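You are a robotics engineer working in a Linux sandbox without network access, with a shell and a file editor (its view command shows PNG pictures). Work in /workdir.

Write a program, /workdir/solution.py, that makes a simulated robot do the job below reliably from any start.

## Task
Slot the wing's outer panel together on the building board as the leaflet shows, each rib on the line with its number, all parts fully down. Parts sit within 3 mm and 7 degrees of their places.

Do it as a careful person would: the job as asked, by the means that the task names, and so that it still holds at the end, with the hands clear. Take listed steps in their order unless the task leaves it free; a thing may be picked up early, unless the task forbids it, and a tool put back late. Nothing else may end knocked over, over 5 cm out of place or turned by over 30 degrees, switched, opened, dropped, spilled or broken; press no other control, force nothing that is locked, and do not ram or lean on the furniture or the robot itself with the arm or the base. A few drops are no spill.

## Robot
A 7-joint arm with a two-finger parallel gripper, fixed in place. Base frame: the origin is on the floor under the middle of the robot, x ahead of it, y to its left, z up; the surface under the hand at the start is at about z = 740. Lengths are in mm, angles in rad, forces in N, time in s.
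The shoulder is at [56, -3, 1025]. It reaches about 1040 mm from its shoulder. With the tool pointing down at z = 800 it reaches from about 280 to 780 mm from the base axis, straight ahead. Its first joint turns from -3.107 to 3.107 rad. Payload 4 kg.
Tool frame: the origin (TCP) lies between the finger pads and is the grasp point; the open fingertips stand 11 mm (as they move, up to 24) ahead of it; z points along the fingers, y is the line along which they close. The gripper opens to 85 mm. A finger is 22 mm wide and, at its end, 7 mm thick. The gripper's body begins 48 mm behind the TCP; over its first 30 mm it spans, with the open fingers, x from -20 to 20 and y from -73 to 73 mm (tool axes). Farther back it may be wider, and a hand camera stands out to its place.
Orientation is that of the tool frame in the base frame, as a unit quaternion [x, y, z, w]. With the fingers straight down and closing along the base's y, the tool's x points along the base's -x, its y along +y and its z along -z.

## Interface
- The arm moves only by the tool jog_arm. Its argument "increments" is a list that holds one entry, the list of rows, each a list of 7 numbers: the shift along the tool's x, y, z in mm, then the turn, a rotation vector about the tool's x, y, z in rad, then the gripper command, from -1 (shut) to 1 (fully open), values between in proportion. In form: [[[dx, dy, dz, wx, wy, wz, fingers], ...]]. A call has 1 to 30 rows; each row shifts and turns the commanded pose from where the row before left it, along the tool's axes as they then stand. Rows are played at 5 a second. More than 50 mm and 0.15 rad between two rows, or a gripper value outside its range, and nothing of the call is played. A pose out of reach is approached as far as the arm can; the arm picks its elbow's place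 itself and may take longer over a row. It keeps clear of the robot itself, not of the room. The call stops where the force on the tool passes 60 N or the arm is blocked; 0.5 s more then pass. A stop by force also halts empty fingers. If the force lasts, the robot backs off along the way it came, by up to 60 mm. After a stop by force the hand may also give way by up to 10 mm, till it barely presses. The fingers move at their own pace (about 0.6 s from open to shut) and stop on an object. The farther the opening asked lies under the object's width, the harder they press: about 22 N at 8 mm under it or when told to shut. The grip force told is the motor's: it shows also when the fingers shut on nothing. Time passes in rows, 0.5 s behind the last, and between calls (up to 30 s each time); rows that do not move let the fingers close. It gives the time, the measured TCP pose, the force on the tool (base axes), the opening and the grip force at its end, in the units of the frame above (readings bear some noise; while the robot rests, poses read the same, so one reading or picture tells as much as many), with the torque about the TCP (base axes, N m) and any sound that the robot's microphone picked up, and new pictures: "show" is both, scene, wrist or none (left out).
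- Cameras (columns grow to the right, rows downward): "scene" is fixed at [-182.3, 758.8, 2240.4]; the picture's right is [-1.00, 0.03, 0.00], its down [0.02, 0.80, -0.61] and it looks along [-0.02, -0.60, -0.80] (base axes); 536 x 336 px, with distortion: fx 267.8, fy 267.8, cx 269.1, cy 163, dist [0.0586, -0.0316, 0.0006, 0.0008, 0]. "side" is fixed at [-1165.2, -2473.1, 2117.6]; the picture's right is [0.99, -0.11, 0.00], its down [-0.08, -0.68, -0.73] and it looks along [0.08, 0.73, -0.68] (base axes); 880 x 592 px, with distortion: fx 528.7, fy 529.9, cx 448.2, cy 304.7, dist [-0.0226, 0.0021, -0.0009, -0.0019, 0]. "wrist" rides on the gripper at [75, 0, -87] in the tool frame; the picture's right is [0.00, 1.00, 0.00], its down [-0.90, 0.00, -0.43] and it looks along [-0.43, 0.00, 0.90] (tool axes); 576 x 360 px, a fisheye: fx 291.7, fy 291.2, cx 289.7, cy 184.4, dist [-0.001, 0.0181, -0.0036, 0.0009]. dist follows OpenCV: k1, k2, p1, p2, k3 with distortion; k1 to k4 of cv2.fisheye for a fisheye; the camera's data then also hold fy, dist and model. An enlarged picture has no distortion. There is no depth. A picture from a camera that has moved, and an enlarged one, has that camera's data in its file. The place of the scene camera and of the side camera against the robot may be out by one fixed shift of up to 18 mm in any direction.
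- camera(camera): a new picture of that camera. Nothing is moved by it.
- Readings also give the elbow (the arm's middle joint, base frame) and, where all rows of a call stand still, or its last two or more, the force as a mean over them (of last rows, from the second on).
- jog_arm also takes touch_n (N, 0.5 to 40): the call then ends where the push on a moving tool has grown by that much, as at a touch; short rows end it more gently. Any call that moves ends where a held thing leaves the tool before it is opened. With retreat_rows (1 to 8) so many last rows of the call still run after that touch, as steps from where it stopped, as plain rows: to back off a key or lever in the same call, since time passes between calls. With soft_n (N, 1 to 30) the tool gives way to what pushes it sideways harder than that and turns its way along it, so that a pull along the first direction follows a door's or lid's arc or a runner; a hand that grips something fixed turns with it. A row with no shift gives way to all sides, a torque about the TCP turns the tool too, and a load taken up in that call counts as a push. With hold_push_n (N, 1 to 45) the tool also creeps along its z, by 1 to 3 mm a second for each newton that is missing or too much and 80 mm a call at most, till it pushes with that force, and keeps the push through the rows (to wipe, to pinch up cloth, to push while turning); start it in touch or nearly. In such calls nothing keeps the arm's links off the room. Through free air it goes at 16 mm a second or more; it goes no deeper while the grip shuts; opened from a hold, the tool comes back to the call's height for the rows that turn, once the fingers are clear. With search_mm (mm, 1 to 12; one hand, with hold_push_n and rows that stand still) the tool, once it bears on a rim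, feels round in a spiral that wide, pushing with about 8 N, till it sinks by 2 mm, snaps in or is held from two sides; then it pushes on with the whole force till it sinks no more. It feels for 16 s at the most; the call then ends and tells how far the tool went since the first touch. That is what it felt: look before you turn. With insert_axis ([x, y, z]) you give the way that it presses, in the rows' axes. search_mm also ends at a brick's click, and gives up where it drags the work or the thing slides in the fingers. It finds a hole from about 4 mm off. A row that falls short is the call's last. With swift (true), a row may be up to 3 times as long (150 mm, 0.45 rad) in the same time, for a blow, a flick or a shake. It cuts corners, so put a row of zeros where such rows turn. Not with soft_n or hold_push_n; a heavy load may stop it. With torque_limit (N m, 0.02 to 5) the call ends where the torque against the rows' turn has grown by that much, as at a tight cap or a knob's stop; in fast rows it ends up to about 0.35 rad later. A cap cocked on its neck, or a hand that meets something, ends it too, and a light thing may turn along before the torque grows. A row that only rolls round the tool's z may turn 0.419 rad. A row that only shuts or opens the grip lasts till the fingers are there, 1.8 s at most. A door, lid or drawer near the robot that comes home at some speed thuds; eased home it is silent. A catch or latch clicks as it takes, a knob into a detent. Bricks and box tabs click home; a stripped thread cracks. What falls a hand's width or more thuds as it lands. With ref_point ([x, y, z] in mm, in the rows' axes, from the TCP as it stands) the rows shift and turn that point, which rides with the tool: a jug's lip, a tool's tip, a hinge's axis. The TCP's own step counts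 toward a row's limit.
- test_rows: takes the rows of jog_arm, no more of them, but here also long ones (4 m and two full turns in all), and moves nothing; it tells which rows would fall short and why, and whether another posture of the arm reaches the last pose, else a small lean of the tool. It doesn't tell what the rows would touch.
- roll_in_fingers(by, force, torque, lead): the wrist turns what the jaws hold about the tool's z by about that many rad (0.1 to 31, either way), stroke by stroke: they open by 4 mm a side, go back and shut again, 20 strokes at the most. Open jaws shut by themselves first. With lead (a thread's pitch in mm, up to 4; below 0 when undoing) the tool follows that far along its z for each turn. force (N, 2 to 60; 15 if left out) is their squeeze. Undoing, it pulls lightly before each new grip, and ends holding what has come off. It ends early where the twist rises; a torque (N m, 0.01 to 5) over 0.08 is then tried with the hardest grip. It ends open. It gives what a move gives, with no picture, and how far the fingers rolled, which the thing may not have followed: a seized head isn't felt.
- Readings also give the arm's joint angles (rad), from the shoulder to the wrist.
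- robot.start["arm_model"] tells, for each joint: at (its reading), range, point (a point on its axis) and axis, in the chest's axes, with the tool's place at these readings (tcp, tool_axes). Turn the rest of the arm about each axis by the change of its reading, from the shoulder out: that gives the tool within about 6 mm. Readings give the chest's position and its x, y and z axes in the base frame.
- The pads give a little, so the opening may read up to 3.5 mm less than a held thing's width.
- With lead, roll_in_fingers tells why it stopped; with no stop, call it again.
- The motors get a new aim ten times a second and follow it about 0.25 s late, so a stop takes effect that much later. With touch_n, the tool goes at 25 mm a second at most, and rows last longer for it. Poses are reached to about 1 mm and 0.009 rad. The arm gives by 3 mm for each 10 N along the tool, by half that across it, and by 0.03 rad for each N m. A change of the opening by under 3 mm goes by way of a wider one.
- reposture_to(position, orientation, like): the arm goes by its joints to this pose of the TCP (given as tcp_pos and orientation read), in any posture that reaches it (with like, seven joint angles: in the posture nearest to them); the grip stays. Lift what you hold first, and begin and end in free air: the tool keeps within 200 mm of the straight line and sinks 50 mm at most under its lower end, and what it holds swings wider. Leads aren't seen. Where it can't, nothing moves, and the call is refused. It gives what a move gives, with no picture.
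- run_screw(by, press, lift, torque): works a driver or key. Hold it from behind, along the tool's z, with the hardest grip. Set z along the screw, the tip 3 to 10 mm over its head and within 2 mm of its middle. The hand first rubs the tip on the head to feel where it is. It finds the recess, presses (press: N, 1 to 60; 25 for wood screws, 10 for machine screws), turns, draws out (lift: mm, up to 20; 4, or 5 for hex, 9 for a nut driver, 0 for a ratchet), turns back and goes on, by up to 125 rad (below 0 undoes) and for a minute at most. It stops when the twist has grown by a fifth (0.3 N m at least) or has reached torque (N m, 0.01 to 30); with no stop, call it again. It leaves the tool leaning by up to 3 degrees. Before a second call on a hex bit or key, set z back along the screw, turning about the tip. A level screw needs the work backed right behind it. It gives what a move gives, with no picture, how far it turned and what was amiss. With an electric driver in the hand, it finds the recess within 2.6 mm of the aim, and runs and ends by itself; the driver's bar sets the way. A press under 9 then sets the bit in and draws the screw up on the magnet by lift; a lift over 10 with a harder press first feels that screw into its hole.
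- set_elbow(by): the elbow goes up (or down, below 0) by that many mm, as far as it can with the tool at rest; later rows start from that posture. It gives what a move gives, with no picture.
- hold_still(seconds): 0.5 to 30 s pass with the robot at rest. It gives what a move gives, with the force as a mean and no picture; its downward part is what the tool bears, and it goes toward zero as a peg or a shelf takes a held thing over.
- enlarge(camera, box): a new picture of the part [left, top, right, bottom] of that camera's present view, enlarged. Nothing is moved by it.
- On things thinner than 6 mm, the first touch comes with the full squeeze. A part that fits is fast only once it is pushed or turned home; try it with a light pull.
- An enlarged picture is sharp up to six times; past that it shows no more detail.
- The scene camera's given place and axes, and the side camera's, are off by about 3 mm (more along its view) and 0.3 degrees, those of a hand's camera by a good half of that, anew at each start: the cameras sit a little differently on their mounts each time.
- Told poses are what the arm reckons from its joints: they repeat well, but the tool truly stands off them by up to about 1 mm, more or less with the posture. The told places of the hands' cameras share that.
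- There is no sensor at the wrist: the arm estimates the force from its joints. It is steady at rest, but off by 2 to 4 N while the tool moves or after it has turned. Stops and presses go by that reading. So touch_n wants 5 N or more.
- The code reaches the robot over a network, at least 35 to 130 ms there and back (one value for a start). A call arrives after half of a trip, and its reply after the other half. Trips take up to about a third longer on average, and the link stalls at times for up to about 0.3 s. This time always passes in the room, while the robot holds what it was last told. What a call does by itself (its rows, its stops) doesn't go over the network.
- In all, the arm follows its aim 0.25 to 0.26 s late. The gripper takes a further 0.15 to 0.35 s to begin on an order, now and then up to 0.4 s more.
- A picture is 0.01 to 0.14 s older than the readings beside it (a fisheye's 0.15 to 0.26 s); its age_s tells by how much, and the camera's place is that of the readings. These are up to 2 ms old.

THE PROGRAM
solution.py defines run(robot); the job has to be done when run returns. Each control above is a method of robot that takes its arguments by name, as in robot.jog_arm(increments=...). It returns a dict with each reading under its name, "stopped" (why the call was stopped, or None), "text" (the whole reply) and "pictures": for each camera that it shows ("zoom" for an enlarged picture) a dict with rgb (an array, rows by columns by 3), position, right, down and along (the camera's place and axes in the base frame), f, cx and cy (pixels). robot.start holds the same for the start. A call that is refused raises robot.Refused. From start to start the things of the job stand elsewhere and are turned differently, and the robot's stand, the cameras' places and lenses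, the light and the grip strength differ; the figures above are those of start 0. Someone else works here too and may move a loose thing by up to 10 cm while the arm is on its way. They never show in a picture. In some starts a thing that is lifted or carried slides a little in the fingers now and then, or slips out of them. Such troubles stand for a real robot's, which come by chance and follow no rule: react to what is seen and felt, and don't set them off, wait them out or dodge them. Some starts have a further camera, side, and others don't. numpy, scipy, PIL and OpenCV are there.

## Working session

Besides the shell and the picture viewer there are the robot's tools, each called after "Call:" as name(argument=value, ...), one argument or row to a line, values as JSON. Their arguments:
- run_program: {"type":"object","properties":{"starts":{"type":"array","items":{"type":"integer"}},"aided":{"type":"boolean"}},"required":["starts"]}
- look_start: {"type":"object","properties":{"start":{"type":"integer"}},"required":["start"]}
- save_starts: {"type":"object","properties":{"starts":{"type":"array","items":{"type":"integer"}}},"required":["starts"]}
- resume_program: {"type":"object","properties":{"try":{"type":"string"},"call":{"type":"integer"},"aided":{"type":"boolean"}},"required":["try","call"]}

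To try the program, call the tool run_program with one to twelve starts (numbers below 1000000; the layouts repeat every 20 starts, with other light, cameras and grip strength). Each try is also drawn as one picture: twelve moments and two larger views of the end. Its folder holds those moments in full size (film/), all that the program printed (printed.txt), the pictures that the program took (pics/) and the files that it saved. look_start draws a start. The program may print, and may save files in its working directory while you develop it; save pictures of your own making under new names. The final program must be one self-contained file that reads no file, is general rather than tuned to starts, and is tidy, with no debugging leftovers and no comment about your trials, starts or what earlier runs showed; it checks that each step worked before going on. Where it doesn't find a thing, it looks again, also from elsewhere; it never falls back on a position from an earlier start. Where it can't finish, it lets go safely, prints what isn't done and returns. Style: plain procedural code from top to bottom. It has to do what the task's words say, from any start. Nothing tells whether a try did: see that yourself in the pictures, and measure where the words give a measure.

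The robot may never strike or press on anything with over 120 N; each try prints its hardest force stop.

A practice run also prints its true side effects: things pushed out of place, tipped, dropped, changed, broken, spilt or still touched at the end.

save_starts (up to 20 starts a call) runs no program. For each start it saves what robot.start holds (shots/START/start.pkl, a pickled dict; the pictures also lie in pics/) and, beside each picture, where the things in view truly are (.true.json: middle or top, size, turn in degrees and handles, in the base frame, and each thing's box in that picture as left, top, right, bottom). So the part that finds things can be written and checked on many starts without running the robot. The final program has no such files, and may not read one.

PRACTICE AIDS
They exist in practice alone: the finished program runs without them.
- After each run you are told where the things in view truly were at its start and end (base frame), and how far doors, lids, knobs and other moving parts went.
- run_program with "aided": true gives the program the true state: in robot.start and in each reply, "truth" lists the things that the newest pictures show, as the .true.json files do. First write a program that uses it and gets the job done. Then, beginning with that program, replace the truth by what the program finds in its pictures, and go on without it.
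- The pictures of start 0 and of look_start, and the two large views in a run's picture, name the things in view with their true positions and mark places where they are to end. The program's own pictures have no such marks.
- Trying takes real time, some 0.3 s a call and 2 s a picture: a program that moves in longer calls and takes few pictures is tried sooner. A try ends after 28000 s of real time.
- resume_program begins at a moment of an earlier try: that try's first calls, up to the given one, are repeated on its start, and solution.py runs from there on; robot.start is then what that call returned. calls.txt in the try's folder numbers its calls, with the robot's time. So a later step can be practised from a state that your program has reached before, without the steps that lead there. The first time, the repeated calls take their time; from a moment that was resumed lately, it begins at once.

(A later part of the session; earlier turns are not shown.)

Call:
run_program(
  starts=[100,101,102,103,104,105,106,107,108,110,112,114],
)

```text
start 100: the program ran to its end; ended at 729 s after 460 calls; force stops 0; side effects: none; picture: runs/026_start100/film.png
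truly, at the start (base frame, mm): main spar middle [301.0, 111.0, 761.0], turned -90.0 degrees; thin spar cap middle [323.0, 111.0, 754.0], turned -90.0 degrees; leading edge middle [346.0, 111.0, 758.0], turned -90.0 degrees; rear spar middle [370.0, 111.0, 758.0], turned -90.0 degrees; trailing edge middle [398.0, 112.0, 757.0], turned -90.0 degrees; top spar middle [425.0, 112.0, 755.0], turned -90.0 degrees; wing rib middle [535.0, -215.0, 761.0], turned -79.0 degrees; wing rib middle [536.0, -244.0, 761.0], turned -79.0 degrees; wing rib middle [549.0, -270.0, 761.0], turned -79.0 degrees; wing rib middle [549.0, -298.0, 761.0], turned -79.0 degrees; wing rib middle [550.0, -326.0, 761.0], turned -79.0 degrees; wing rib middle [563.0, -352.0, 761.0], turned -79.0 degrees; wing rib middle [564.0, -381.0, 761.0], turned -79.0 degrees; wing rib middle [574.0, -407.0, 761.0], turned -79.0 degrees; wing rib middle [572.0, -436.0, 761.0], turned -79.0 degrees; wing rib middle [582.0, -463.0, 761.0], turned -79.0 degrees
truly, at the end (base frame, mm): main spar middle [509.0, 74.0, 764.0], turned -90.0 degrees; thin spar cap middle [571.0, 74.0, 774.0], turned -90.0 degrees; leading edge middle [467.0, 74.0, 761.0], turned -88.0 degrees; rear spar middle [571.0, 74.0, 761.0], turned -90.0 degrees; trailing edge middle [628.0, 75.0, 760.0], turned -95.0 degrees; top spar middle [509.0, 74.0, 781.0], turned -90.0 degrees; wing rib middle [546.0, 134.0, 769.0], turned -90.0 degrees; wing rib middle [541.0, -26.0, 769.0], turned -90.0 degrees; wing rib middle [550.0, 254.0, 769.0], turned -90.0 degrees; wing rib middle [544.0, 54.0, 769.0], turned -90.0 degrees; wing rib middle [539.0, -106.0, 769.0], turned -90.0 degrees; wing rib middle [547.0, 174.0, 769.0], turned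 -90.0 degrees; wing rib middle [543.0, 14.0, 769.0], turned -90.0 degrees; wing rib middle [548.0, 214.0, 769.0], turned -90.0 degrees; wing rib middle [540.0, -66.0, 769.0], turned -90.0 degrees; wing rib middle [545.0, 94.0, 769.0], turned -90.0 degrees
All parts are in place.

start 101: the program ran to its end; ended at 1550 s after 718 calls; force stops 0; side effects: none; picture: runs/026_start101/film.png
truly, at the start (base frame, mm): main spar middle [232.0, 386.0, 761.0], turned -43.0 degrees; thin spar cap middle [247.0, 402.0, 754.0], turned -43.0 degrees; leading edge middle [263.0, 419.0, 758.0], turned -43.0 degrees; rear spar middle [279.0, 436.0, 758.0], turned -43.0 degrees; trailing edge middle [298.0, 457.0, 757.0], turned -43.0 degrees; top spar middle [317.0, 476.0, 755.0], turned -43.0 degrees; wing rib middle [622.0, 384.0, 761.0], turned -53.0 degrees; wing rib middle [636.0, 359.0, 761.0], turned -53.0 degrees; wing rib middle [659.0, 342.0, 761.0], turned -53.0 degrees; wing rib middle [672.0, 316.0, 761.0], turned -53.0 degrees; wing rib middle [685.0, 291.0, 761.0], turned -53.0 degrees; wing rib middle [708.0, 274.0, 761.0], turned -53.0 degrees; wing rib middle [722.0, 249.0, 761.0], turned -53.0 degrees; wing rib middle [743.0, 230.0, 761.0], turned -53.0 degrees; wing rib middle [754.0, 203.0, 761.0], turned -53.0 degrees; wing rib middle [774.0, 183.0, 761.0], turned -53.0 degrees
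truly, at the end (base frame, mm): main spar middle [378.0, 554.0, 764.0], turned -45.0 degrees; thin spar cap middle [246.0, 401.0, 754.0], turned -43.0 degrees; leading edge middle [348.0, 524.0, 761.0], turned -43.0 degrees; rear spar middle [423.0, 597.0, 761.0], turned -45.0 degrees; trailing edge middle [463.0, 637.0, 760.0], turned -50.0 degrees; top spar middle [316.0, 475.0, 755.0], turned -43.0 degrees; wing rib middle [362.0, 622.0, 769.0], turned -45.0 degrees; wing rib middle [472.0, 506.0, 769.0], turned -45.0 degrees; wing rib middle [280.0, 709.0, 769.0], turned -45.0 degrees; wing rib middle [417.0, 564.0, 769.0], turned -45.0 degrees; wing rib middle [527.0, 447.0, 769.0], turned -45.0 degrees; wing rib middle [335.0, 651.0, 769.0], turned -45.0 degrees; wing rib middle [718.0, 270.0, 761.0], turned -50.0 degrees; wing rib middle [728.0, 276.0, 768.0], turned -50.0 degrees; wing rib middle [499.0, 476.0, 769.0], turned -45.0 degrees; wing rib middle [614.0, 454.0, 741.0], turned -41.0 degrees
Not fitted: rib 2, rib 5, rib 7, brace, servo tray, servo, top spar, thin spar cap

start 102: the program ran to its end; ended at 773 s after 514 calls; force stops 0; side effects: none; picture: runs/026_start102/film.png
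truly, at the start (base frame, mm): main spar middle [289.0, 195.0, 761.0], turned -91.0 degrees; thin spar cap middle [311.0, 195.0, 754.0], turned -91.0 degrees; leading edge middle [334.0, 195.0, 758.0], turned -91.0 degrees; rear spar middle [358.0, 194.0, 758.0], turned -91.0 degrees; trailing edge middle [386.0, 193.0, 757.0], turned -91.0 degrees; top spar middle [413.0, 193.0, 755.0], turned -91.0 degrees; wing rib middle [507.0, -104.0, 761.0], turned -80.0 degrees; wing rib middle [507.0, -133.0, 761.0], turned -80.0 degrees; wing rib middle [520.0, -159.0, 761.0], turned -80.0 degrees; wing rib middle [519.0, -187.0, 761.0], turned -80.0 degrees; wing rib middle [519.0, -216.0, 761.0], turned -80.0 degrees; wing rib middle [531.0, -242.0, 761.0], turned -80.0 degrees; wing rib middle [532.0, -270.0, 761.0], turned -80.0 degrees; wing rib middle [542.0, -297.0, 761.0], turned -80.0 degrees; wing rib middle [539.0, -326.0, 761.0], turned -80.0 degrees; wing rib middle [548.0, -353.0, 761.0], turned -80.0 degrees
truly, at the end (base frame, mm): main spar middle [509.0, 175.0, 764.0], turned -90.0 degrees; thin spar cap middle [572.0, 174.0, 774.0], turned -90.0 degrees; leading edge middle [467.0, 174.0, 761.0], turned -88.0 degrees; rear spar middle [571.0, 175.0, 761.0], turned -90.0 degrees; trailing edge middle [628.0, 173.0, 760.0], turned -95.0 degrees; top spar middle [510.0, 174.0, 781.0], turned -90.0 degrees; wing rib middle [546.0, 235.0, 769.0], turned -90.0 degrees; wing rib middle [542.0, 75.0, 769.0], turned -90.0 degrees; wing rib middle [549.0, 355.0, 769.0], turned -90.0 degrees; wing rib middle [544.0, 155.0, 769.0], turned -90.0 degrees; wing rib middle [540.0, -5.0, 769.0], turned -90.0 degrees; wing rib middle [547.0, 275.0, 769.0], turned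 -90.0 degrees; wing rib middle [543.0, 115.0, 769.0], turned -90.0 degrees; wing rib middle [548.0, 315.0, 769.0], turned -90.0 degrees; wing rib middle [541.0, 35.0, 769.0], turned -90.0 degrees; wing rib middle [545.0, 195.0, 769.0], turned -90.0 degrees
All parts are in place.

start 103: the program ran to its end; ended at 948 s after 627 calls; force stops 0; side effects: none; picture: runs/026_start103/film.png
truly, at the start (base frame, mm): main spar middle [43.0, 438.0, 761.0], turned -43.0 degrees; thin spar cap middle [58.0, 454.0, 754.0], turned -43.0 degrees; leading edge middle [74.0, 471.0, 758.0], turned -43.0 degrees; rear spar middle [90.0, 489.0, 758.0], turned -43.0 degrees; trailing edge middle [109.0, 509.0, 757.0], turned -43.0 degrees; top spar middle [127.0, 529.0, 755.0], turned -43.0 degrees; wing rib middle [405.0, 455.0, 761.0], turned -55.0 degrees; wing rib middle [418.0, 429.0, 761.0], turned -55.0 degrees; wing rib middle [440.0, 411.0, 761.0], turned -55.0 degrees; wing rib middle [452.0, 385.0, 761.0], turned -55.0 degrees; wing rib middle [464.0, 359.0, 761.0], turned -55.0 degrees; wing rib middle [486.0, 341.0, 761.0], turned -55.0 degrees; wing rib middle [499.0, 315.0, 761.0], turned -55.0 degrees; wing rib middle [520.0, 296.0, 761.0], turned -55.0 degrees; wing rib middle [529.0, 268.0, 761.0], turned -55.0 degrees; wing rib middle [549.0, 248.0, 761.0], turned -55.0 degrees
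truly, at the end (base frame, mm): main spar middle [201.0, 589.0, 764.0], turned -45.0 degrees; thin spar cap middle [245.0, 632.0, 774.0], turned -45.0 degrees; leading edge middle [172.0, 559.0, 761.0], turned -43.0 degrees; rear spar middle [245.0, 633.0, 761.0], turned -45.0 degrees; trailing edge middle [286.0, 672.0, 760.0], turned -50.0 degrees; top spar middle [202.0, 588.0, 781.0], turned -45.0 degrees; wing rib middle [184.0, 657.0, 769.0], turned -45.0 degrees; wing rib middle [295.0, 542.0, 769.0], turned -45.0 degrees; wing rib middle [102.0, 744.0, 769.0], turned -45.0 degrees; wing rib middle [240.0, 600.0, 769.0], turned -45.0 degrees; wing rib middle [350.0, 484.0, 769.0], turned -45.0 degrees; wing rib middle [157.0, 686.0, 769.0], turned -45.0 degrees; wing rib middle [267.0, 571.0, 769.0], turned -45.0 degrees; wing rib middle [129.0, 715.0, 769.0], turned -45.0 degrees; wing rib middle [323.0, 513.0, 769.0], turned -45.0 degrees; wing rib middle [212.0, 628.0, 769.0], turned -45.0 degrees
All parts are in place.

start 104: the program ran to its end; ended at 647 s after 420 calls; force stops 0; side effects: none; picture: runs/026_start104/film.png
truly, at the start (base frame, mm): main spar middle [169.0, 326.0, 761.0], turned -45.0 degrees; thin spar cap middle [185.0, 341.0, 754.0], turned -45.0 degrees; leading edge middle [201.0, 357.0, 758.0], turned -45.0 degrees; rear spar middle [218.0, 375.0, 758.0], turned -45.0 degrees; trailing edge middle [237.0, 394.0, 757.0], turned -45.0 degrees; top spar middle [257.0, 414.0, 755.0], turned -45.0 degrees; wing rib middle [511.0, 299.0, 761.0], turned -43.0 degrees; wing rib middle [528.0, 277.0, 761.0], turned -43.0 degrees; wing rib middle [554.0, 263.0, 761.0], turned -43.0 degrees; wing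 rib middle [571.0, 240.0, 761.0], turned -43.0 degrees; wing rib middle [589.0, 218.0, 761.0], turned -43.0 degrees; wing rib middle [614.0, 205.0, 761.0], turned -43.0 degrees; wing rib middle [632.0, 183.0, 761.0], turned -43.0 degrees; wing rib middle [656.0, 168.0, 761.0], turned -43.0 degrees; wing rib middle [672.0, 143.0, 761.0], turned -43.0 degrees; wing rib middle [695.0, 127.0, 761.0], turned -43.0 degrees
truly, at the end (base frame, mm): main spar middle [307.0, 483.0, 764.0], turned -45.0 degrees; thin spar cap middle [351.0, 527.0, 774.0], turned -45.0 degrees; leading edge middle [277.0, 453.0, 761.0], turned -43.0 degrees; rear spar middle [351.0, 526.0, 761.0], turned -45.0 degrees; trailing edge middle [391.0, 567.0, 760.0], turned -50.0 degrees; top spar middle [307.0, 483.0, 781.0], turned -45.0 degrees; wing rib middle [291.0, 551.0, 769.0], turned -45.0 degrees; wing rib middle [402.0, 435.0, 769.0], turned -45.0 degrees; wing rib middle [209.0, 638.0, 769.0], turned -45.0 degrees; wing rib middle [346.0, 493.0, 769.0], turned -45.0 degrees; wing rib middle [457.0, 377.0, 769.0], turned -45.0 degrees; wing rib middle [264.0, 580.0, 769.0], turned -45.0 degrees; wing rib middle [374.0, 464.0, 769.0], turned -45.0 degrees; wing rib middle [236.0, 609.0, 769.0], turned -45.0 degrees; wing rib middle [429.0, 406.0, 769.0], turned -45.0 degrees; wing rib middle [319.0, 522.0, 769.0], turned -45.0 degrees
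All parts are in place.

start 105: the program ran to its end; ended at 675 s after 419 calls; force stops 0; side effects: none; picture: runs/026_start105/film.png
truly, at the start (base frame, mm): main spar middle [112.0, 435.0, 761.0], turned -45.0 degrees; thin spar cap middle [128.0, 450.0, 754.0], turned -45.0 degrees; leading edge middle [144.0, 466.0, 758.0], turned -45.0 degrees; rear spar middle [161.0, 483.0, 758.0], turned -45.0 degrees; trailing edge middle [181.0, 503.0, 757.0], turned -45.0 degrees; top spar middle [200.0, 522.0, 755.0], turned -45.0 degrees; wing rib middle [500.0, 458.0, 761.0], turned -59.0 degrees; wing rib middle [511.0, 431.0, 761.0], turned -59.0 degrees; wing rib middle [532.0, 411.0, 761.0], turned -59.0 degrees; wing rib middle [542.0, 385.0, 761.0], turned -59.0 degrees; wing rib middle [552.0, 358.0, 761.0], turned -59.0 degrees; wing rib middle [574.0, 338.0, 761.0], turned -59.0 degrees; wing rib middle [584.0, 312.0, 761.0], turned -59.0 degrees; wing rib middle [603.0, 291.0, 761.0], turned -59.0 degrees; wing rib middle [611.0, 263.0, 761.0], turned -59.0 degrees; wing rib middle [630.0, 241.0, 761.0], turned -59.0 degrees
truly, at the end (base frame, mm): main spar middle [273.0, 589.0, 764.0], turned -45.0 degrees; thin spar cap middle [316.0, 634.0, 774.0], turned -45.0 degrees; leading edge middle [242.0, 559.0, 761.0], turned -43.0 degrees; rear spar middle [316.0, 633.0, 761.0], turned -45.0 degrees; trailing edge middle [357.0, 672.0, 760.0], turned -50.0 degrees; top spar middle [273.0, 590.0, 781.0], turned -45.0 degrees; wing rib middle [256.0, 658.0, 769.0], turned -45.0 degrees; wing rib middle [366.0, 542.0, 769.0], turned -45.0 degrees; wing rib middle [174.0, 745.0, 769.0], turned -45.0 degrees; wing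 rib middle [311.0, 600.0, 769.0], turned -45.0 degrees; wing rib middle [421.0, 483.0, 769.0], turned -45.0 degrees; wing rib middle [229.0, 687.0, 769.0], turned -45.0 degrees; wing rib middle [338.0, 570.0, 769.0], turned -45.0 degrees; wing rib middle [201.0, 716.0, 769.0], turned -45.0 degrees; wing rib middle [393.0, 512.0, 769.0], turned -45.0 degrees; wing rib middle [284.0, 629.0, 769.0], turned -45.0 degrees
All parts are in place.

start 106: the program ran to its end; ended at 862 s after 528 calls; force stops 0; side effects: none; picture: runs/026_start106/film.png
truly, at the start (base frame, mm): main spar middle [77.0, 412.0, 761.0], turned -44.0 degrees; thin spar cap middle [92.0, 428.0, 754.0], turned -44.0 degrees; leading edge middle [108.0, 444.0, 758.0], turned -44.0 degrees; rear spar middle [125.0, 462.0, 758.0], turned -44.0 degrees; trailing edge middle [144.0, 482.0, 757.0], turned -44.0 degrees; top spar middle [163.0, 501.0, 755.0], turned -44.0 degrees; wing rib middle [459.0, 427.0, 761.0], turned -49.0 degrees; wing rib middle [474.0, 403.0, 761.0], turned -49.0 degrees; wing rib middle [498.0, 387.0, 761.0], turned -49.0 degrees; wing rib middle [512.0, 362.0, 761.0], turned -49.0 degrees; wing rib middle [527.0, 338.0, 761.0], turned -49.0 degrees; wing rib middle [551.0, 321.0, 761.0], turned -49.0 degrees; wing rib middle [566.0, 297.0, 761.0], turned -49.0 degrees; wing rib middle [588.0, 280.0, 761.0], turned -49.0 degrees; wing rib middle [601.0, 253.0, 761.0], turned -49.0 degrees; wing rib middle [622.0, 235.0, 761.0], turned -49.0 degrees
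truly, at the end (base frame, mm): main spar middle [237.0, 554.0, 764.0], turned -45.0 degrees; thin spar cap middle [91.0, 427.0, 754.0], turned -44.0 degrees; leading edge middle [206.0, 524.0, 761.0], turned -43.0 degrees; rear spar middle [280.0, 598.0, 761.0], turned -45.0 degrees; trailing edge middle [321.0, 637.0, 760.0], turned -50.0 degrees; top spar middle [162.0, 500.0, 755.0], turned -44.0 degrees; wing rib middle [220.0, 622.0, 769.0], turned -45.0 degrees; wing rib middle [330.0, 506.0, 769.0], turned -45.0 degrees; wing rib middle [138.0, 710.0, 769.0], turned -45.0 degrees; wing rib middle [275.0, 564.0, 769.0], turned -45.0 degrees; wing rib middle [385.0, 448.0, 769.0], turned -45.0 degrees; wing rib middle [193.0, 651.0, 769.0], turned -45.0 degrees; wing rib middle [302.0, 535.0, 769.0], turned -45.0 degrees; wing rib middle [165.0, 681.0, 769.0], turned -45.0 degrees; wing rib middle [357.0, 477.0, 769.0], turned -45.0 degrees; wing rib middle [247.0, 593.0, 769.0], turned -45.0 degrees
Not fitted: brace, servo tray, servo, top spar, thin spar cap

start 107: the program ran to its end; ended at 679 s after 433 calls; force stops 0; side effects: none; picture: runs/026_start107/film.png
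truly, at the start (base frame, mm): main spar middle [228.0, 405.0, 761.0], turned -46.0 degrees; thin spar cap middle [243.0, 420.0, 754.0], turned -46.0 degrees; leading edge middle [260.0, 436.0, 758.0], turned -46.0 degrees; rear spar middle [277.0, 453.0, 758.0], turned -46.0 degrees; trailing edge middle [297.0, 473.0, 757.0], turned -46.0 degrees; top spar middle [316.0, 492.0, 755.0], turned -46.0 degrees; wing rib middle [570.0, 409.0, 761.0], turned -39.0 degrees; wing rib middle [589.0, 388.0, 761.0], turned -39.0 degrees; wing rib middle [616.0, 377.0, 761.0], turned -39.0 degrees; wing rib middle [634.0, 355.0, 761.0], turned -39.0 degrees; wing rib middle [653.0, 334.0, 761.0], turned -39.0 degrees; wing rib middle [680.0, 322.0, 761.0], turned -39.0 degrees; wing rib middle [699.0, 301.0, 761.0], turned -39.0 degrees; wing rib middle [724.0, 288.0, 761.0], turned -39.0 degrees; wing rib middle [741.0, 264.0, 761.0], turned -39.0 degrees; wing rib middle [766.0, 250.0, 761.0], turned -39.0 degrees
truly, at the end (base frame, mm): main spar middle [378.0, 554.0, 764.0], turned -45.0 degrees; thin spar cap middle [422.0, 597.0, 774.0], turned -45.0 degrees; leading edge middle [349.0, 524.0, 761.0], turned -43.0 degrees; rear spar middle [422.0, 597.0, 761.0], turned -45.0 degrees; trailing edge middle [463.0, 637.0, 760.0], turned -50.0 degrees; top spar middle [378.0, 553.0, 781.0], turned -45.0 degrees; wing rib middle [362.0, 622.0, 769.0], turned -45.0 degrees; wing rib middle [471.0, 506.0, 769.0], turned -45.0 degrees; wing rib middle [279.0, 710.0, 769.0], turned -45.0 degrees; wing rib middle [417.0, 564.0, 769.0], turned -45.0 degrees; wing rib middle [526.0, 447.0, 769.0], turned -45.0 degrees; wing rib middle [334.0, 651.0, 769.0], turned -45.0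 degrees; wing rib middle [444.0, 535.0, 769.0], turned -45.0 degrees; wing rib middle [307.0, 680.0, 769.0], turned -45.0 degrees; wing rib middle [499.0, 477.0, 769.0], turned -45.0 degrees; wing rib middle [389.0, 593.0, 769.0], turned -45.0 degrees
All parts are in place.

start 108: the program ran to its end; ended at 444 s after 254 calls; force stops 0; side effects: none; picture: runs/026_start108/film.png
truly, at the start (base frame, mm): main spar middle [253.0, 454.0, 761.0], turned -44.0 degrees; thin spar cap middle [269.0, 470.0, 754.0], turned -44.0 degrees; leading edge middle [285.0, 486.0, 758.0], turned -44.0 degrees; rear spar middle [302.0, 503.0, 758.0], turned -44.0 degrees; trailing edge middle [321.0, 523.0, 757.0], turned -44.0 degrees; top spar middle [340.0, 543.0, 755.0], turned -44.0 degrees; wing rib middle [609.0, 445.0, 761.0], turned -53.0 degrees; wing rib middle [622.0, 419.0, 761.0], turned -53.0 degrees; wing rib middle [645.0, 402.0, 761.0], turned -53.0 degrees; wing rib middle [658.0, 376.0, 761.0], turned -53.0 degrees; wing rib middle [671.0, 351.0, 761.0], turned -53.0 degrees; wing rib middle [694.0, 333.0, 761.0], turned -53.0 degrees; wing rib middle [707.0, 308.0, 761.0], turned -53.0 degrees; wing rib middle [728.0, 289.0, 761.0], turned -53.0 degrees; wing rib middle [739.0, 262.0, 761.0], turned -53.0 degrees; wing rib middle [759.0, 242.0, 761.0], turned -53.0 degrees
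truly, at the end (base frame, mm): main spar middle [378.0, 625.0, 764.0], turned -45.0 degrees; thin spar cap middle [268.0, 468.0, 754.0], turned -44.0 degrees; leading edge middle [349.0, 594.0, 761.0], turned -43.0 degrees; rear spar middle [422.0, 668.0, 761.0], turned -45.0 degrees; trailing edge middle [541.0, 750.0, 741.0], turned -53.0 degrees; top spar middle [338.0, 542.0, 755.0], turned -44.0 degrees; wing rib middle [609.0, 445.0, 761.0], turned -53.0 degrees; wing rib middle [622.0, 419.0, 761.0], turned -53.0 degrees; wing rib middle [645.0, 402.0, 761.0], turned -53.0 degrees; wing rib middle [658.0, 376.0, 761.0], turned -53.0 degrees; wing rib middle [671.0, 351.0, 761.0], turned -53.0 degrees; wing rib middle [694.0, 333.0, 761.0], turned -53.0 degrees; wing rib middle [707.0, 308.0, 761.0], turned -53.0 degrees; wing rib middle [728.0, 289.0, 761.0], turned -53.0 degrees; wing rib middle [739.0, 262.0, 761.0], turned -53.0 degrees; wing rib middle [759.0, 242.0, 761.0], turned -53.0 degrees
Not fitted: trailing edge, rib 1, rib 2, rib 3, rib 4, rib 5, rib 6, rib 7, rib 8, rib 9, rib 10, brace, servo tray, servo, top spar, thin spar cap

start 110: the program ran to its end; ended at 908 s after 531 calls; force stops 0; side effects: none; picture: runs/026_start110/film.png
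truly, at the start (base frame, mm): main spar middle [113.0, 436.0, 761.0], turned -43.0 degrees; thin spar cap middle [129.0, 452.0, 754.0], turned -43.0 degrees; leading edge middle [144.0, 469.0, 758.0], turned -43.0 degrees; rear spar middle [161.0, 486.0, 758.0], turned -43.0 degrees; trailing edge middle [180.0, 507.0, 757.0], turned -43.0 degrees; top spar middle [198.0, 526.0, 755.0], turned -43.0 degrees; wing rib middle [485.0, 468.0, 761.0], turned -50.0 degrees; wing rib middle [499.0, 443.0, 761.0], turned -50.0 degrees; wing rib middle [523.0, 427.0, 761.0], turned -50.0 degrees; wing rib middle [537.0, 402.0, 761.0], turned -50.0 degrees; wing rib middle [551.0, 377.0, 761.0], turned -50.0 degrees; wing rib middle [575.0, 361.0, 761.0], turned -50.0 degrees; wing rib middle [590.0, 336.0, 761.0], turned -50.0 degrees; wing rib middle [612.0, 318.0, 761.0], turned -50.0 degrees; wing rib middle [624.0, 292.0, 761.0], turned -50.0 degrees; wing rib middle [645.0, 273.0, 761.0], turned -50.0 degrees
truly, at the end (base frame, mm): main spar middle [272.0, 589.0, 764.0], turned -45.0 degrees; thin spar cap middle [129.0, 452.0, 754.0], turned -43.0 degrees; leading edge middle [242.0, 559.0, 761.0], turned -43.0 degrees; rear spar middle [316.0, 633.0, 761.0], turned -45.0 degrees; trailing edge middle [356.0, 673.0, 760.0], turned -50.0 degrees; top spar middle [199.0, 527.0, 755.0], turned -43.0 degrees; wing rib middle [255.0, 658.0, 769.0], turned -45.0 degrees; wing rib middle [365.0, 542.0, 769.0], turned -45.0 degrees; wing rib middle [173.0, 745.0, 769.0], turned -45.0 degrees; wing rib middle [310.0, 600.0, 769.0], turned -45.0 degrees; wing rib middle [421.0, 483.0, 769.0], turned -45.0 degrees; wing rib middle [228.0, 687.0, 769.0], turned -45.0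 degrees; wing rib middle [338.0, 570.0, 769.0], turned -45.0 degrees; wing rib middle [200.0, 716.0, 769.0], turned -45.0 degrees; wing rib middle [393.0, 513.0, 769.0], turned -45.0 degrees; wing rib middle [283.0, 629.0, 769.0], turned -45.0 degrees
Not fitted: servo, top spar, thin spar cap

start 112: the program ran to its end; ended at 1179 s after 709 calls; force stops 0; side effects: none; picture: runs/026_start112/film.png
truly, at the start (base frame, mm): main spar middle [288.0, 293.0, 761.0], turned -92.0 degrees; thin spar cap middle [310.0, 292.0, 754.0], turned -92.0 degrees; leading edge middle [333.0, 291.0, 758.0], turned -92.0 degrees; rear spar middle [357.0, 290.0, 758.0], turned -92.0 degrees; trailing edge middle [385.0, 289.0, 757.0], turned -92.0 degrees; top spar middle [412.0, 288.0, 755.0], turned -92.0 degrees; wing rib middle [494.0, 11.0, 761.0], turned -66.0 degrees; wing rib middle [501.0, -16.0, 761.0], turned -66.0 degrees; wing rib middle [519.0, -39.0, 761.0], turned -66.0 degrees; wing rib middle [525.0, -66.0, 761.0], turned -66.0 degrees; wing rib middle [532.0, -94.0, 761.0], turned -66.0 degrees; wing rib middle [551.0, -116.0, 761.0], turned -66.0 degrees; wing rib middle [558.0, -144.0, 761.0], turned -66.0 degrees; wing rib middle [574.0, -167.0, 761.0], turned -66.0 degrees; wing rib middle [578.0, -196.0, 761.0], turned -66.0 degrees; wing rib middle [594.0, -220.0, 761.0], turned -66.0 degrees
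truly, at the end (base frame, mm): main spar middle [509.0, 274.0, 764.0], turned -90.0 degrees; thin spar cap middle [312.0, 292.0, 754.0], turned -92.0 degrees; leading edge middle [467.0, 274.0, 761.0], turned -88.0 degrees; rear spar middle [571.0, 275.0, 761.0], turned -90.0 degrees; trailing edge middle [628.0, 274.0, 760.0], turned -95.0 degrees; top spar middle [415.0, 288.0, 755.0], turned -92.0 degrees; wing rib middle [546.0, 335.0, 769.0], turned -90.0 degrees; wing rib middle [541.0, 175.0, 769.0], turned -90.0 degrees; wing rib middle [519.0, -41.0, 757.0], turned 113.0 degrees; wing rib middle [544.0, 255.0, 769.0], turned -90.0 degrees; wing rib middle [540.0, 94.0, 769.0], turned -90.0 degrees; wing rib middle [547.0, 375.0, 769.0], turned -90.0 degrees; wing rib middle [542.0, 215.0, 769.0], turned -90.0 degrees; wing rib middle [548.0, 414.0, 769.0], turned -90.0 degrees; wing rib middle [540.0, 135.0, 769.0], turned -90.0 degrees; wing rib middle [545.0, 295.0, 769.0], turned -90.0 degrees
Not fitted: rib 1, brace, servo tray, servo, top spar, thin spar cap

start 114: the program ran to its end; ended at 743 s after 457 calls; force stops 0; side effects: none; picture: runs/026_start114/film.png
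truly, at the start (base frame, mm): main spar middle [265.0, 361.0, 761.0], turned -46.0 degrees; thin spar cap middle [281.0, 377.0, 754.0], turned -46.0 degrees; leading edge middle [298.0, 393.0, 758.0], turned -46.0 degrees; rear spar middle [315.0, 409.0, 758.0], turned -46.0 degrees; trailing edge middle [335.0, 429.0, 757.0], turned -46.0 degrees; top spar middle [355.0, 447.0, 755.0], turned -46.0 degrees; wing rib middle [597.0, 381.0, 761.0], turned -38.0 degrees; wing rib middle [617.0, 361.0, 761.0], turned -38.0 degrees; wing rib middle [644.0, 349.0, 761.0], turned -38.0 degrees; wing rib middle [662.0, 328.0, 761.0], turned -38.0 degrees; wing rib middle [682.0, 307.0, 761.0], turned -38.0 degrees; wing rib middle [709.0, 296.0, 761.0], turned -38.0 degrees; wing rib middle [728.0, 275.0, 761.0], turned -38.0 degrees; wing rib middle [753.0, 263.0, 761.0], turned -38.0 degrees; wing rib middle [771.0, 239.0, 761.0], turned -38.0 degrees; wing rib middle [796.0, 226.0, 761.0], turned -38.0 degrees
truly, at the end (base frame, mm): main spar middle [378.0, 554.0, 764.0], turned -45.0 degrees; thin spar cap middle [422.0, 597.0, 774.0], turned -45.0 degrees; leading edge middle [349.0, 523.0, 761.0], turned -43.0 degrees; rear spar middle [422.0, 598.0, 761.0], turned -45.0 degrees; trailing edge middle [463.0, 637.0, 760.0], turned -50.0 degrees; top spar middle [378.0, 553.0, 781.0], turned -45.0 degrees; wing rib middle [362.0, 622.0, 769.0], turned -45.0 degrees; wing rib middle [471.0, 506.0, 769.0], turned -45.0 degrees; wing rib middle [279.0, 710.0, 769.0], turned -45.0 degrees; wing rib middle [416.0, 564.0, 769.0], turned -45.0 degrees; wing rib middle [526.0, 448.0, 769.0], turned -45.0 degrees; wing rib middle [334.0, 651.0, 769.0], turned -45.0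 degrees; wing rib middle [444.0, 535.0, 769.0], turned -45.0 degrees; wing rib middle [307.0, 681.0, 769.0], turned -45.0 degrees; wing rib middle [499.0, 477.0, 769.0], turned -45.0 degrees; wing rib middle [389.0, 593.0, 769.0], turned -45.0 degrees
All parts are in place.
```

```bash
cd /workdir; python3 dr.py 026 | grep -v "cap: END" | cut -c1-420
```

```text
== 026_start100 All parts are in place.
   [58]rib 10: seat24.9 seat23.52
== 026_start101 Not fitted: rib 2, rib 5, rib 7, brace, servo tray, servo, t
   [34]rib 2: L lost ? hunt0.18 hunt0.14 hunt0.18 hunt0.16 hunt0.51 hunt0.23
   [69]rib 5: L lost ? hunt1.14 [77]S(z741 p-0 r-90 a0.81) nofree [77]SLIDE(h3,13,84)
   [79]rib 6: [83]S(z742 p0 r-90 a0.8) G(short4.1 c-2.0 x25 z14 sk1.6) [83]missed18.9 [87]S(z742 p0 r-90 a0.81) G(short4.8 c-2.0 x25 z14 sk1.6) [87]missed20.0 [87]SLIDE(h3,6,30)
   [89]rib 6: ? follow0.61
   [92]rib 6: [96]S(z742 p0 r-90 a0.81) G(short4.7 c-2.0 x25 z14 sk1.6) [96]missed19.6 [100]S(z742 p0 r-90 a0.79)
   [104]rib 7: ? follow0.64
   [107]rib 7: hunt0.53 [110]S(z768 p0 r-17 a0.63) G(short-0.4 c-1.21 x25 z8 sk0.1) [110]missed6.0 [114]S(z768 p-0 r-10 a0.55) G(short-0.4 c-1.54 x25 z8 sk0.0) [114]missed6.0 [114]SLIDE(h29,6,95) [118]S(z768 p-0 r-10 a0.56) G(short-0.0 c-1.54 x25 z8 sk0.0) [118]missed6.0 G(short-0.5 c-1.52 x25 z8 sk0.0) [119]missed6.0 [119]SLIDE(h29,6,95) [123]S(z769 p-0 r-10 a0.57) G(short0.3 c-1.54 x25 z8 sk0.0) [123]missed6.0 [127
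   [128]rib 8: ? follow0.68
   [137]rib 10: ? hunt0.25 hunt0.18 hunt0.26 hunt0.23 hunt0.34 hunt0.51 G(short4.1 c-2.0 x25 z14 sk1.6) [171]missed19.6 G(short4.4 c-2.0 x25 z14 sk1.6) [172]missed19.6 [172]SLIDE(h3,6,20)
   [173]top spar: [177]S(z742 p-0 r-90 a0.73) nofree nofree [178]SLIDE(h3,2,85)
   [179]top spar: nofree [185]S(z765 p5 r-12 a0.5) ? hunt0.51 [189]S(z768 p-0 r-10 a0.55) G(short-0.7 c-1.54 x25 z8 sk0.0) [189]missed6.0 [193]S(z768 p-0 r-10 a0.53) ? hunt0.54 [197]S(z768 p1 r-10 a0.57) G(short-0.6 c-1.53 x25 z8 sk0.0) [197]missed6.0 [197]SLIDE(h29,6,95) G(short-0.0 c-1.51 x25 z8 sk0.1) [198]missed6.0 [202]S(z768 p1 r-11 a0.55) G(short-0.6 c-1.53 x25 z8 sk0.0) [202]missed6.0 [202]SLIDE(h29,6,232) G(
== 026_start102 All parts are in place.
   [27]trailing edge: [33]S(z760 p-0 r-1 a0.65)
   [55]rib 8: lost G(short0.2 c-2.0 x25 z8 sk0.0) seat2.56 seat2.8
   [69]servo tray: seat3.7 seat0.54
== 026_start103 All parts are in place.
   [27]trailing edge: L lost ? hunt0.75 [36]S(z762 p-3 r-12 a0.94) G(short-0.0 c-0.27 x0 z-2 sk0.1) seat3.33 seat3.47 [43]S(z760 p-0 r-6 a0.72)
   [47]rib 2: seat3.09 seat2.14
   [51]rib 3: seat1.94 seat1.82
   [64]rib 7: L lost ? hunt0.56 [72]S(z760 p-0 r-0 a0.74) G(short-0.2 c-2.0 x25 z8 sk0.0) seat-0.04
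== 026_start104 All parts are in place.
== 026_start105 All parts are in place.
== 026_start106 Not fitted: brace, servo tray, servo, top spar, thin spar ca
   [61]brace: L lost ? hunt0.82 [69]S(z742 p-0 r89 a0.95) G(short7.8 c-0.99 x-5 z8 sk-1.6) [69]missed22.1 [69]SLIDE(h3,6,91)
   [70]top spar: [74]S(z741 p-0 r90 a0.94) G(short-0.2 c-1.0 x-5 z8 sk-1.6) L ? hunt0.0 hunt0.0 hunt0.64 [90]S(z742 p0 r90 a0.74) G(short18.8 c-1.0 x-5 z8 sk-1.6) [90]missed21.6 [90]SLIDE(h3,6,91)
   [91]top spar: [92]missed21.6 G(short19.4 c-1.0 x-5 z8 sk-1.6) [94]missed21.6 G(short18.8 c-1.0 x-5 z8 sk-1.6) [95]missed22.1 [95]SLIDE(h3,6,91)
   [96]top spar: [97]missed22.1 G(short13.3 c-1.0 x-5 z8 sk-1.6) [98]missed22.1 [98]SLIDE(h3,6,91)
   [99]top spar: [103]S(z741 p-0 r89 a0.88) G(short13.7 c-1.0 x-5 z8 sk-1.6) [103]missed22.1 END[104]
== 026_start107 All parts are in place.
== 026_start108 Not fitted: trailing edge, rib 1, rib 2, rib 3, rib 4, rib 5
   [27]trailing edge: L lost ? hunt0.94 [36]S(z755 p-3 r12 a0.88) nofree [36]SLIDE(h5,6,87)
   [38]rib 1: [43]S(z744 p-0 r-5 a0.99) nofree nofree [45]SLIDE(h11,6,88)
   [47]rib 1: [52]S(z744 p0 r-5 a0.96) nofree nofree nofree [58]SLIDE(h11,6,88)
   [60]rib 1: [65]S(z744 p-0 r-6 a0.91) nofree nofree [67]SLIDE(h12,6,88)
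   [69]rib 1: [74]S(z744 p-0 r-5 a0.95) nofree END[76]
== 026_start110 Not fitted: servo, top spar, thin spar cap
   [32]rib 1: seat2.13 seat1.12
   [54]rib 8: L lost [58]S(z755 p-4 r-92 a0.3) ? hunt0.85 [62]S(z756 p0 r-88 a0.78) nofree [62]SLIDE(h4,7,84)
   [64]rib 9: ? follow0.68
   [67]rib 9: [71]S(z755 p0 r-90 a0.72) G(short-0.5 c-2.0 x25 z14 sk1.6) [72]flipped3.0 put-0.57 G(short-1.3 c-2.0 x25 z8 sk0.0) seat0.13
   [88]servo: ? follow0.41
   [91]servo: hunt0.35 hunt0.0 hunt0.0 hunt0.0
   [103]servo: ? follow0.33 hunt0.35 hunt0.0 hunt0.0 hunt0.0 END[116]
== 026_start112 Not fitted: rib 1, brace, servo tray, servo, top spar, thin 
   [31]rib 1: L lost ? hunt0.77 [39]S(z759 p8 r-66 a0.83) nofree [39]SLIDE(h15,6,85)
   [41]rib 2: [45]S(z759 p8 r-66 a0.86) nofree nofree [46]SLIDE(h15,6,85)
   [48]rib 2: [52]S(z758 p8 r-67 a0.84) nofree
   [57]rib 3: seat2.02 seat1.76
   [61]rib 4: put1.8 [65]S(z765 p-4 r-0 a0.85) G(short-0.2 c-0.33 x0 z8 sk0.0) put1.66 [69]S(z765 p-4 r-0 a0.85) G(short-0.1 c-0.33 x0 z8 sk0.0) [73]S(z765 p-4 r-0 a0.88) G(short-0.3 c-0.33 x0 z8 sk0.0) put1.49 [77]S(z765 p-4 r-0 a0.86) G(short-0.4 c-0.33 x0 z8 sk0.0)
   [97]rib 10: [103]S(z763 p-3 r9 a0.53) ? hunt0.71 [107]S(z764 p-6 r10 a0.56) G(short-0.2 c1.12 x65 z8 sk-0.2) put0.93 [111]S(z761 p-2 r0 a0.5) ? hunt0.69 [115]S(z766 p2 r4 a0.44) hunt0.3 hunt0.52 [125]S(z760 p-3 r0 a0.54) hunt0.14 hunt0.47 [132]S(z765 p2 r4 a0.44) hunt0.23 [139]S(z760 p-0 r-0 a0.81) G(short-0.3 c-2.0 x25 z8 sk0.0) seat-0.55 G(short-0.2 c-2.0 x25 z8 sk0.0) seat0.13 END[144]
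== 026_start114 All parts are in place.
   [43]rib 5: seat3.65 seat-1.09
```

```bash
cd /workdir && ls && wc -l src/*.py && cat build.sh final.sh nt.sh && ls runs 2>/dev/null | tail; ls -d */ | head -50
```

```text
ba.py
ba2.py
build.sh
cal0.pkl
cal1.py
core.py
dev.py
dr.py
dv.py
ed.py
final.sh
found.pkl
keep_015.py
lib0.py
m1.py
m2.pkl
m2.py
m3.py
m4.py
m5.py
m6.py
m7.py
mkres.py
mont.py
nt.sh
o1.py
o2.py
o3.py
o4.py
o5.py
o6.py
o7.py
pics
rd.py
runs
shots
show.py
solution.py
src
src_010
src_012
src_015
start0
summ.py
t1.py
t2.py
t3.py
v1.py
v2.py
v3.py
v4.py
v5.py
v6.py
v7.py
v8.py
  157 src/a_geom.py
  109 src/b_kit.py
  136 src/c_see.py
  117 src/d_search.py
  174 src/e_arm.py
  242 src/f_find.py
  364 src/g_job.py
   95 src/z_dev.py
 1394 total
#!/bin/bash
cd /workdir; cat src/[a-y]_*.py > core.py; cat src/[a-z]_*.py > solution.py
cat >> core.py <<'F'
def tw(T): return twist(T)*[1,1,1,1e3,1e3,1e3]
def note(*a): print(*[round(float(x),2) if isinstance(x,(float,np.floating)) else x for x in a])
F
python3 -c "import core"
#!/bin/bash
cd /workdir; cat src/[a-y]_*.py | grep -v '^ *\(note\|trouble\|snap\)(' > solution.py; python3 -c "import solution"; python3 -m pyflakes solution.py 2>&1 | head; wc solution.py; awk 'length>124' solution.py | wc -l
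#!/bin/bash
# nt.sh run [from] [to]
grep -v "locate\| down \|\] lens\|\] board\|^  \|^Trace\|^Timeout\|^$\|\] site\|\] held" runs/$1/notes.txt | sed -E 's/ +/ /g; s/\[ /[/g; s/stopped in row [0-9]+: the force on the tool changed by as much a/touch/; s/\.0([],) ])/\1/g; s/ \{\}//' | awk -v a=${2:-0} -v b=${3:-9999} '{n=substr($1,2)+0; if(n>=a&&n<=b) print}' | cut -c1-${4:-170}
026_start102
026_start103
026_start104
026_start105
026_start106
026_start107
026_start108
026_start110
026_start112
026_start114
pics/
runs/
shots/
src/
src_010/
src_012/
src_015/
start0/
```

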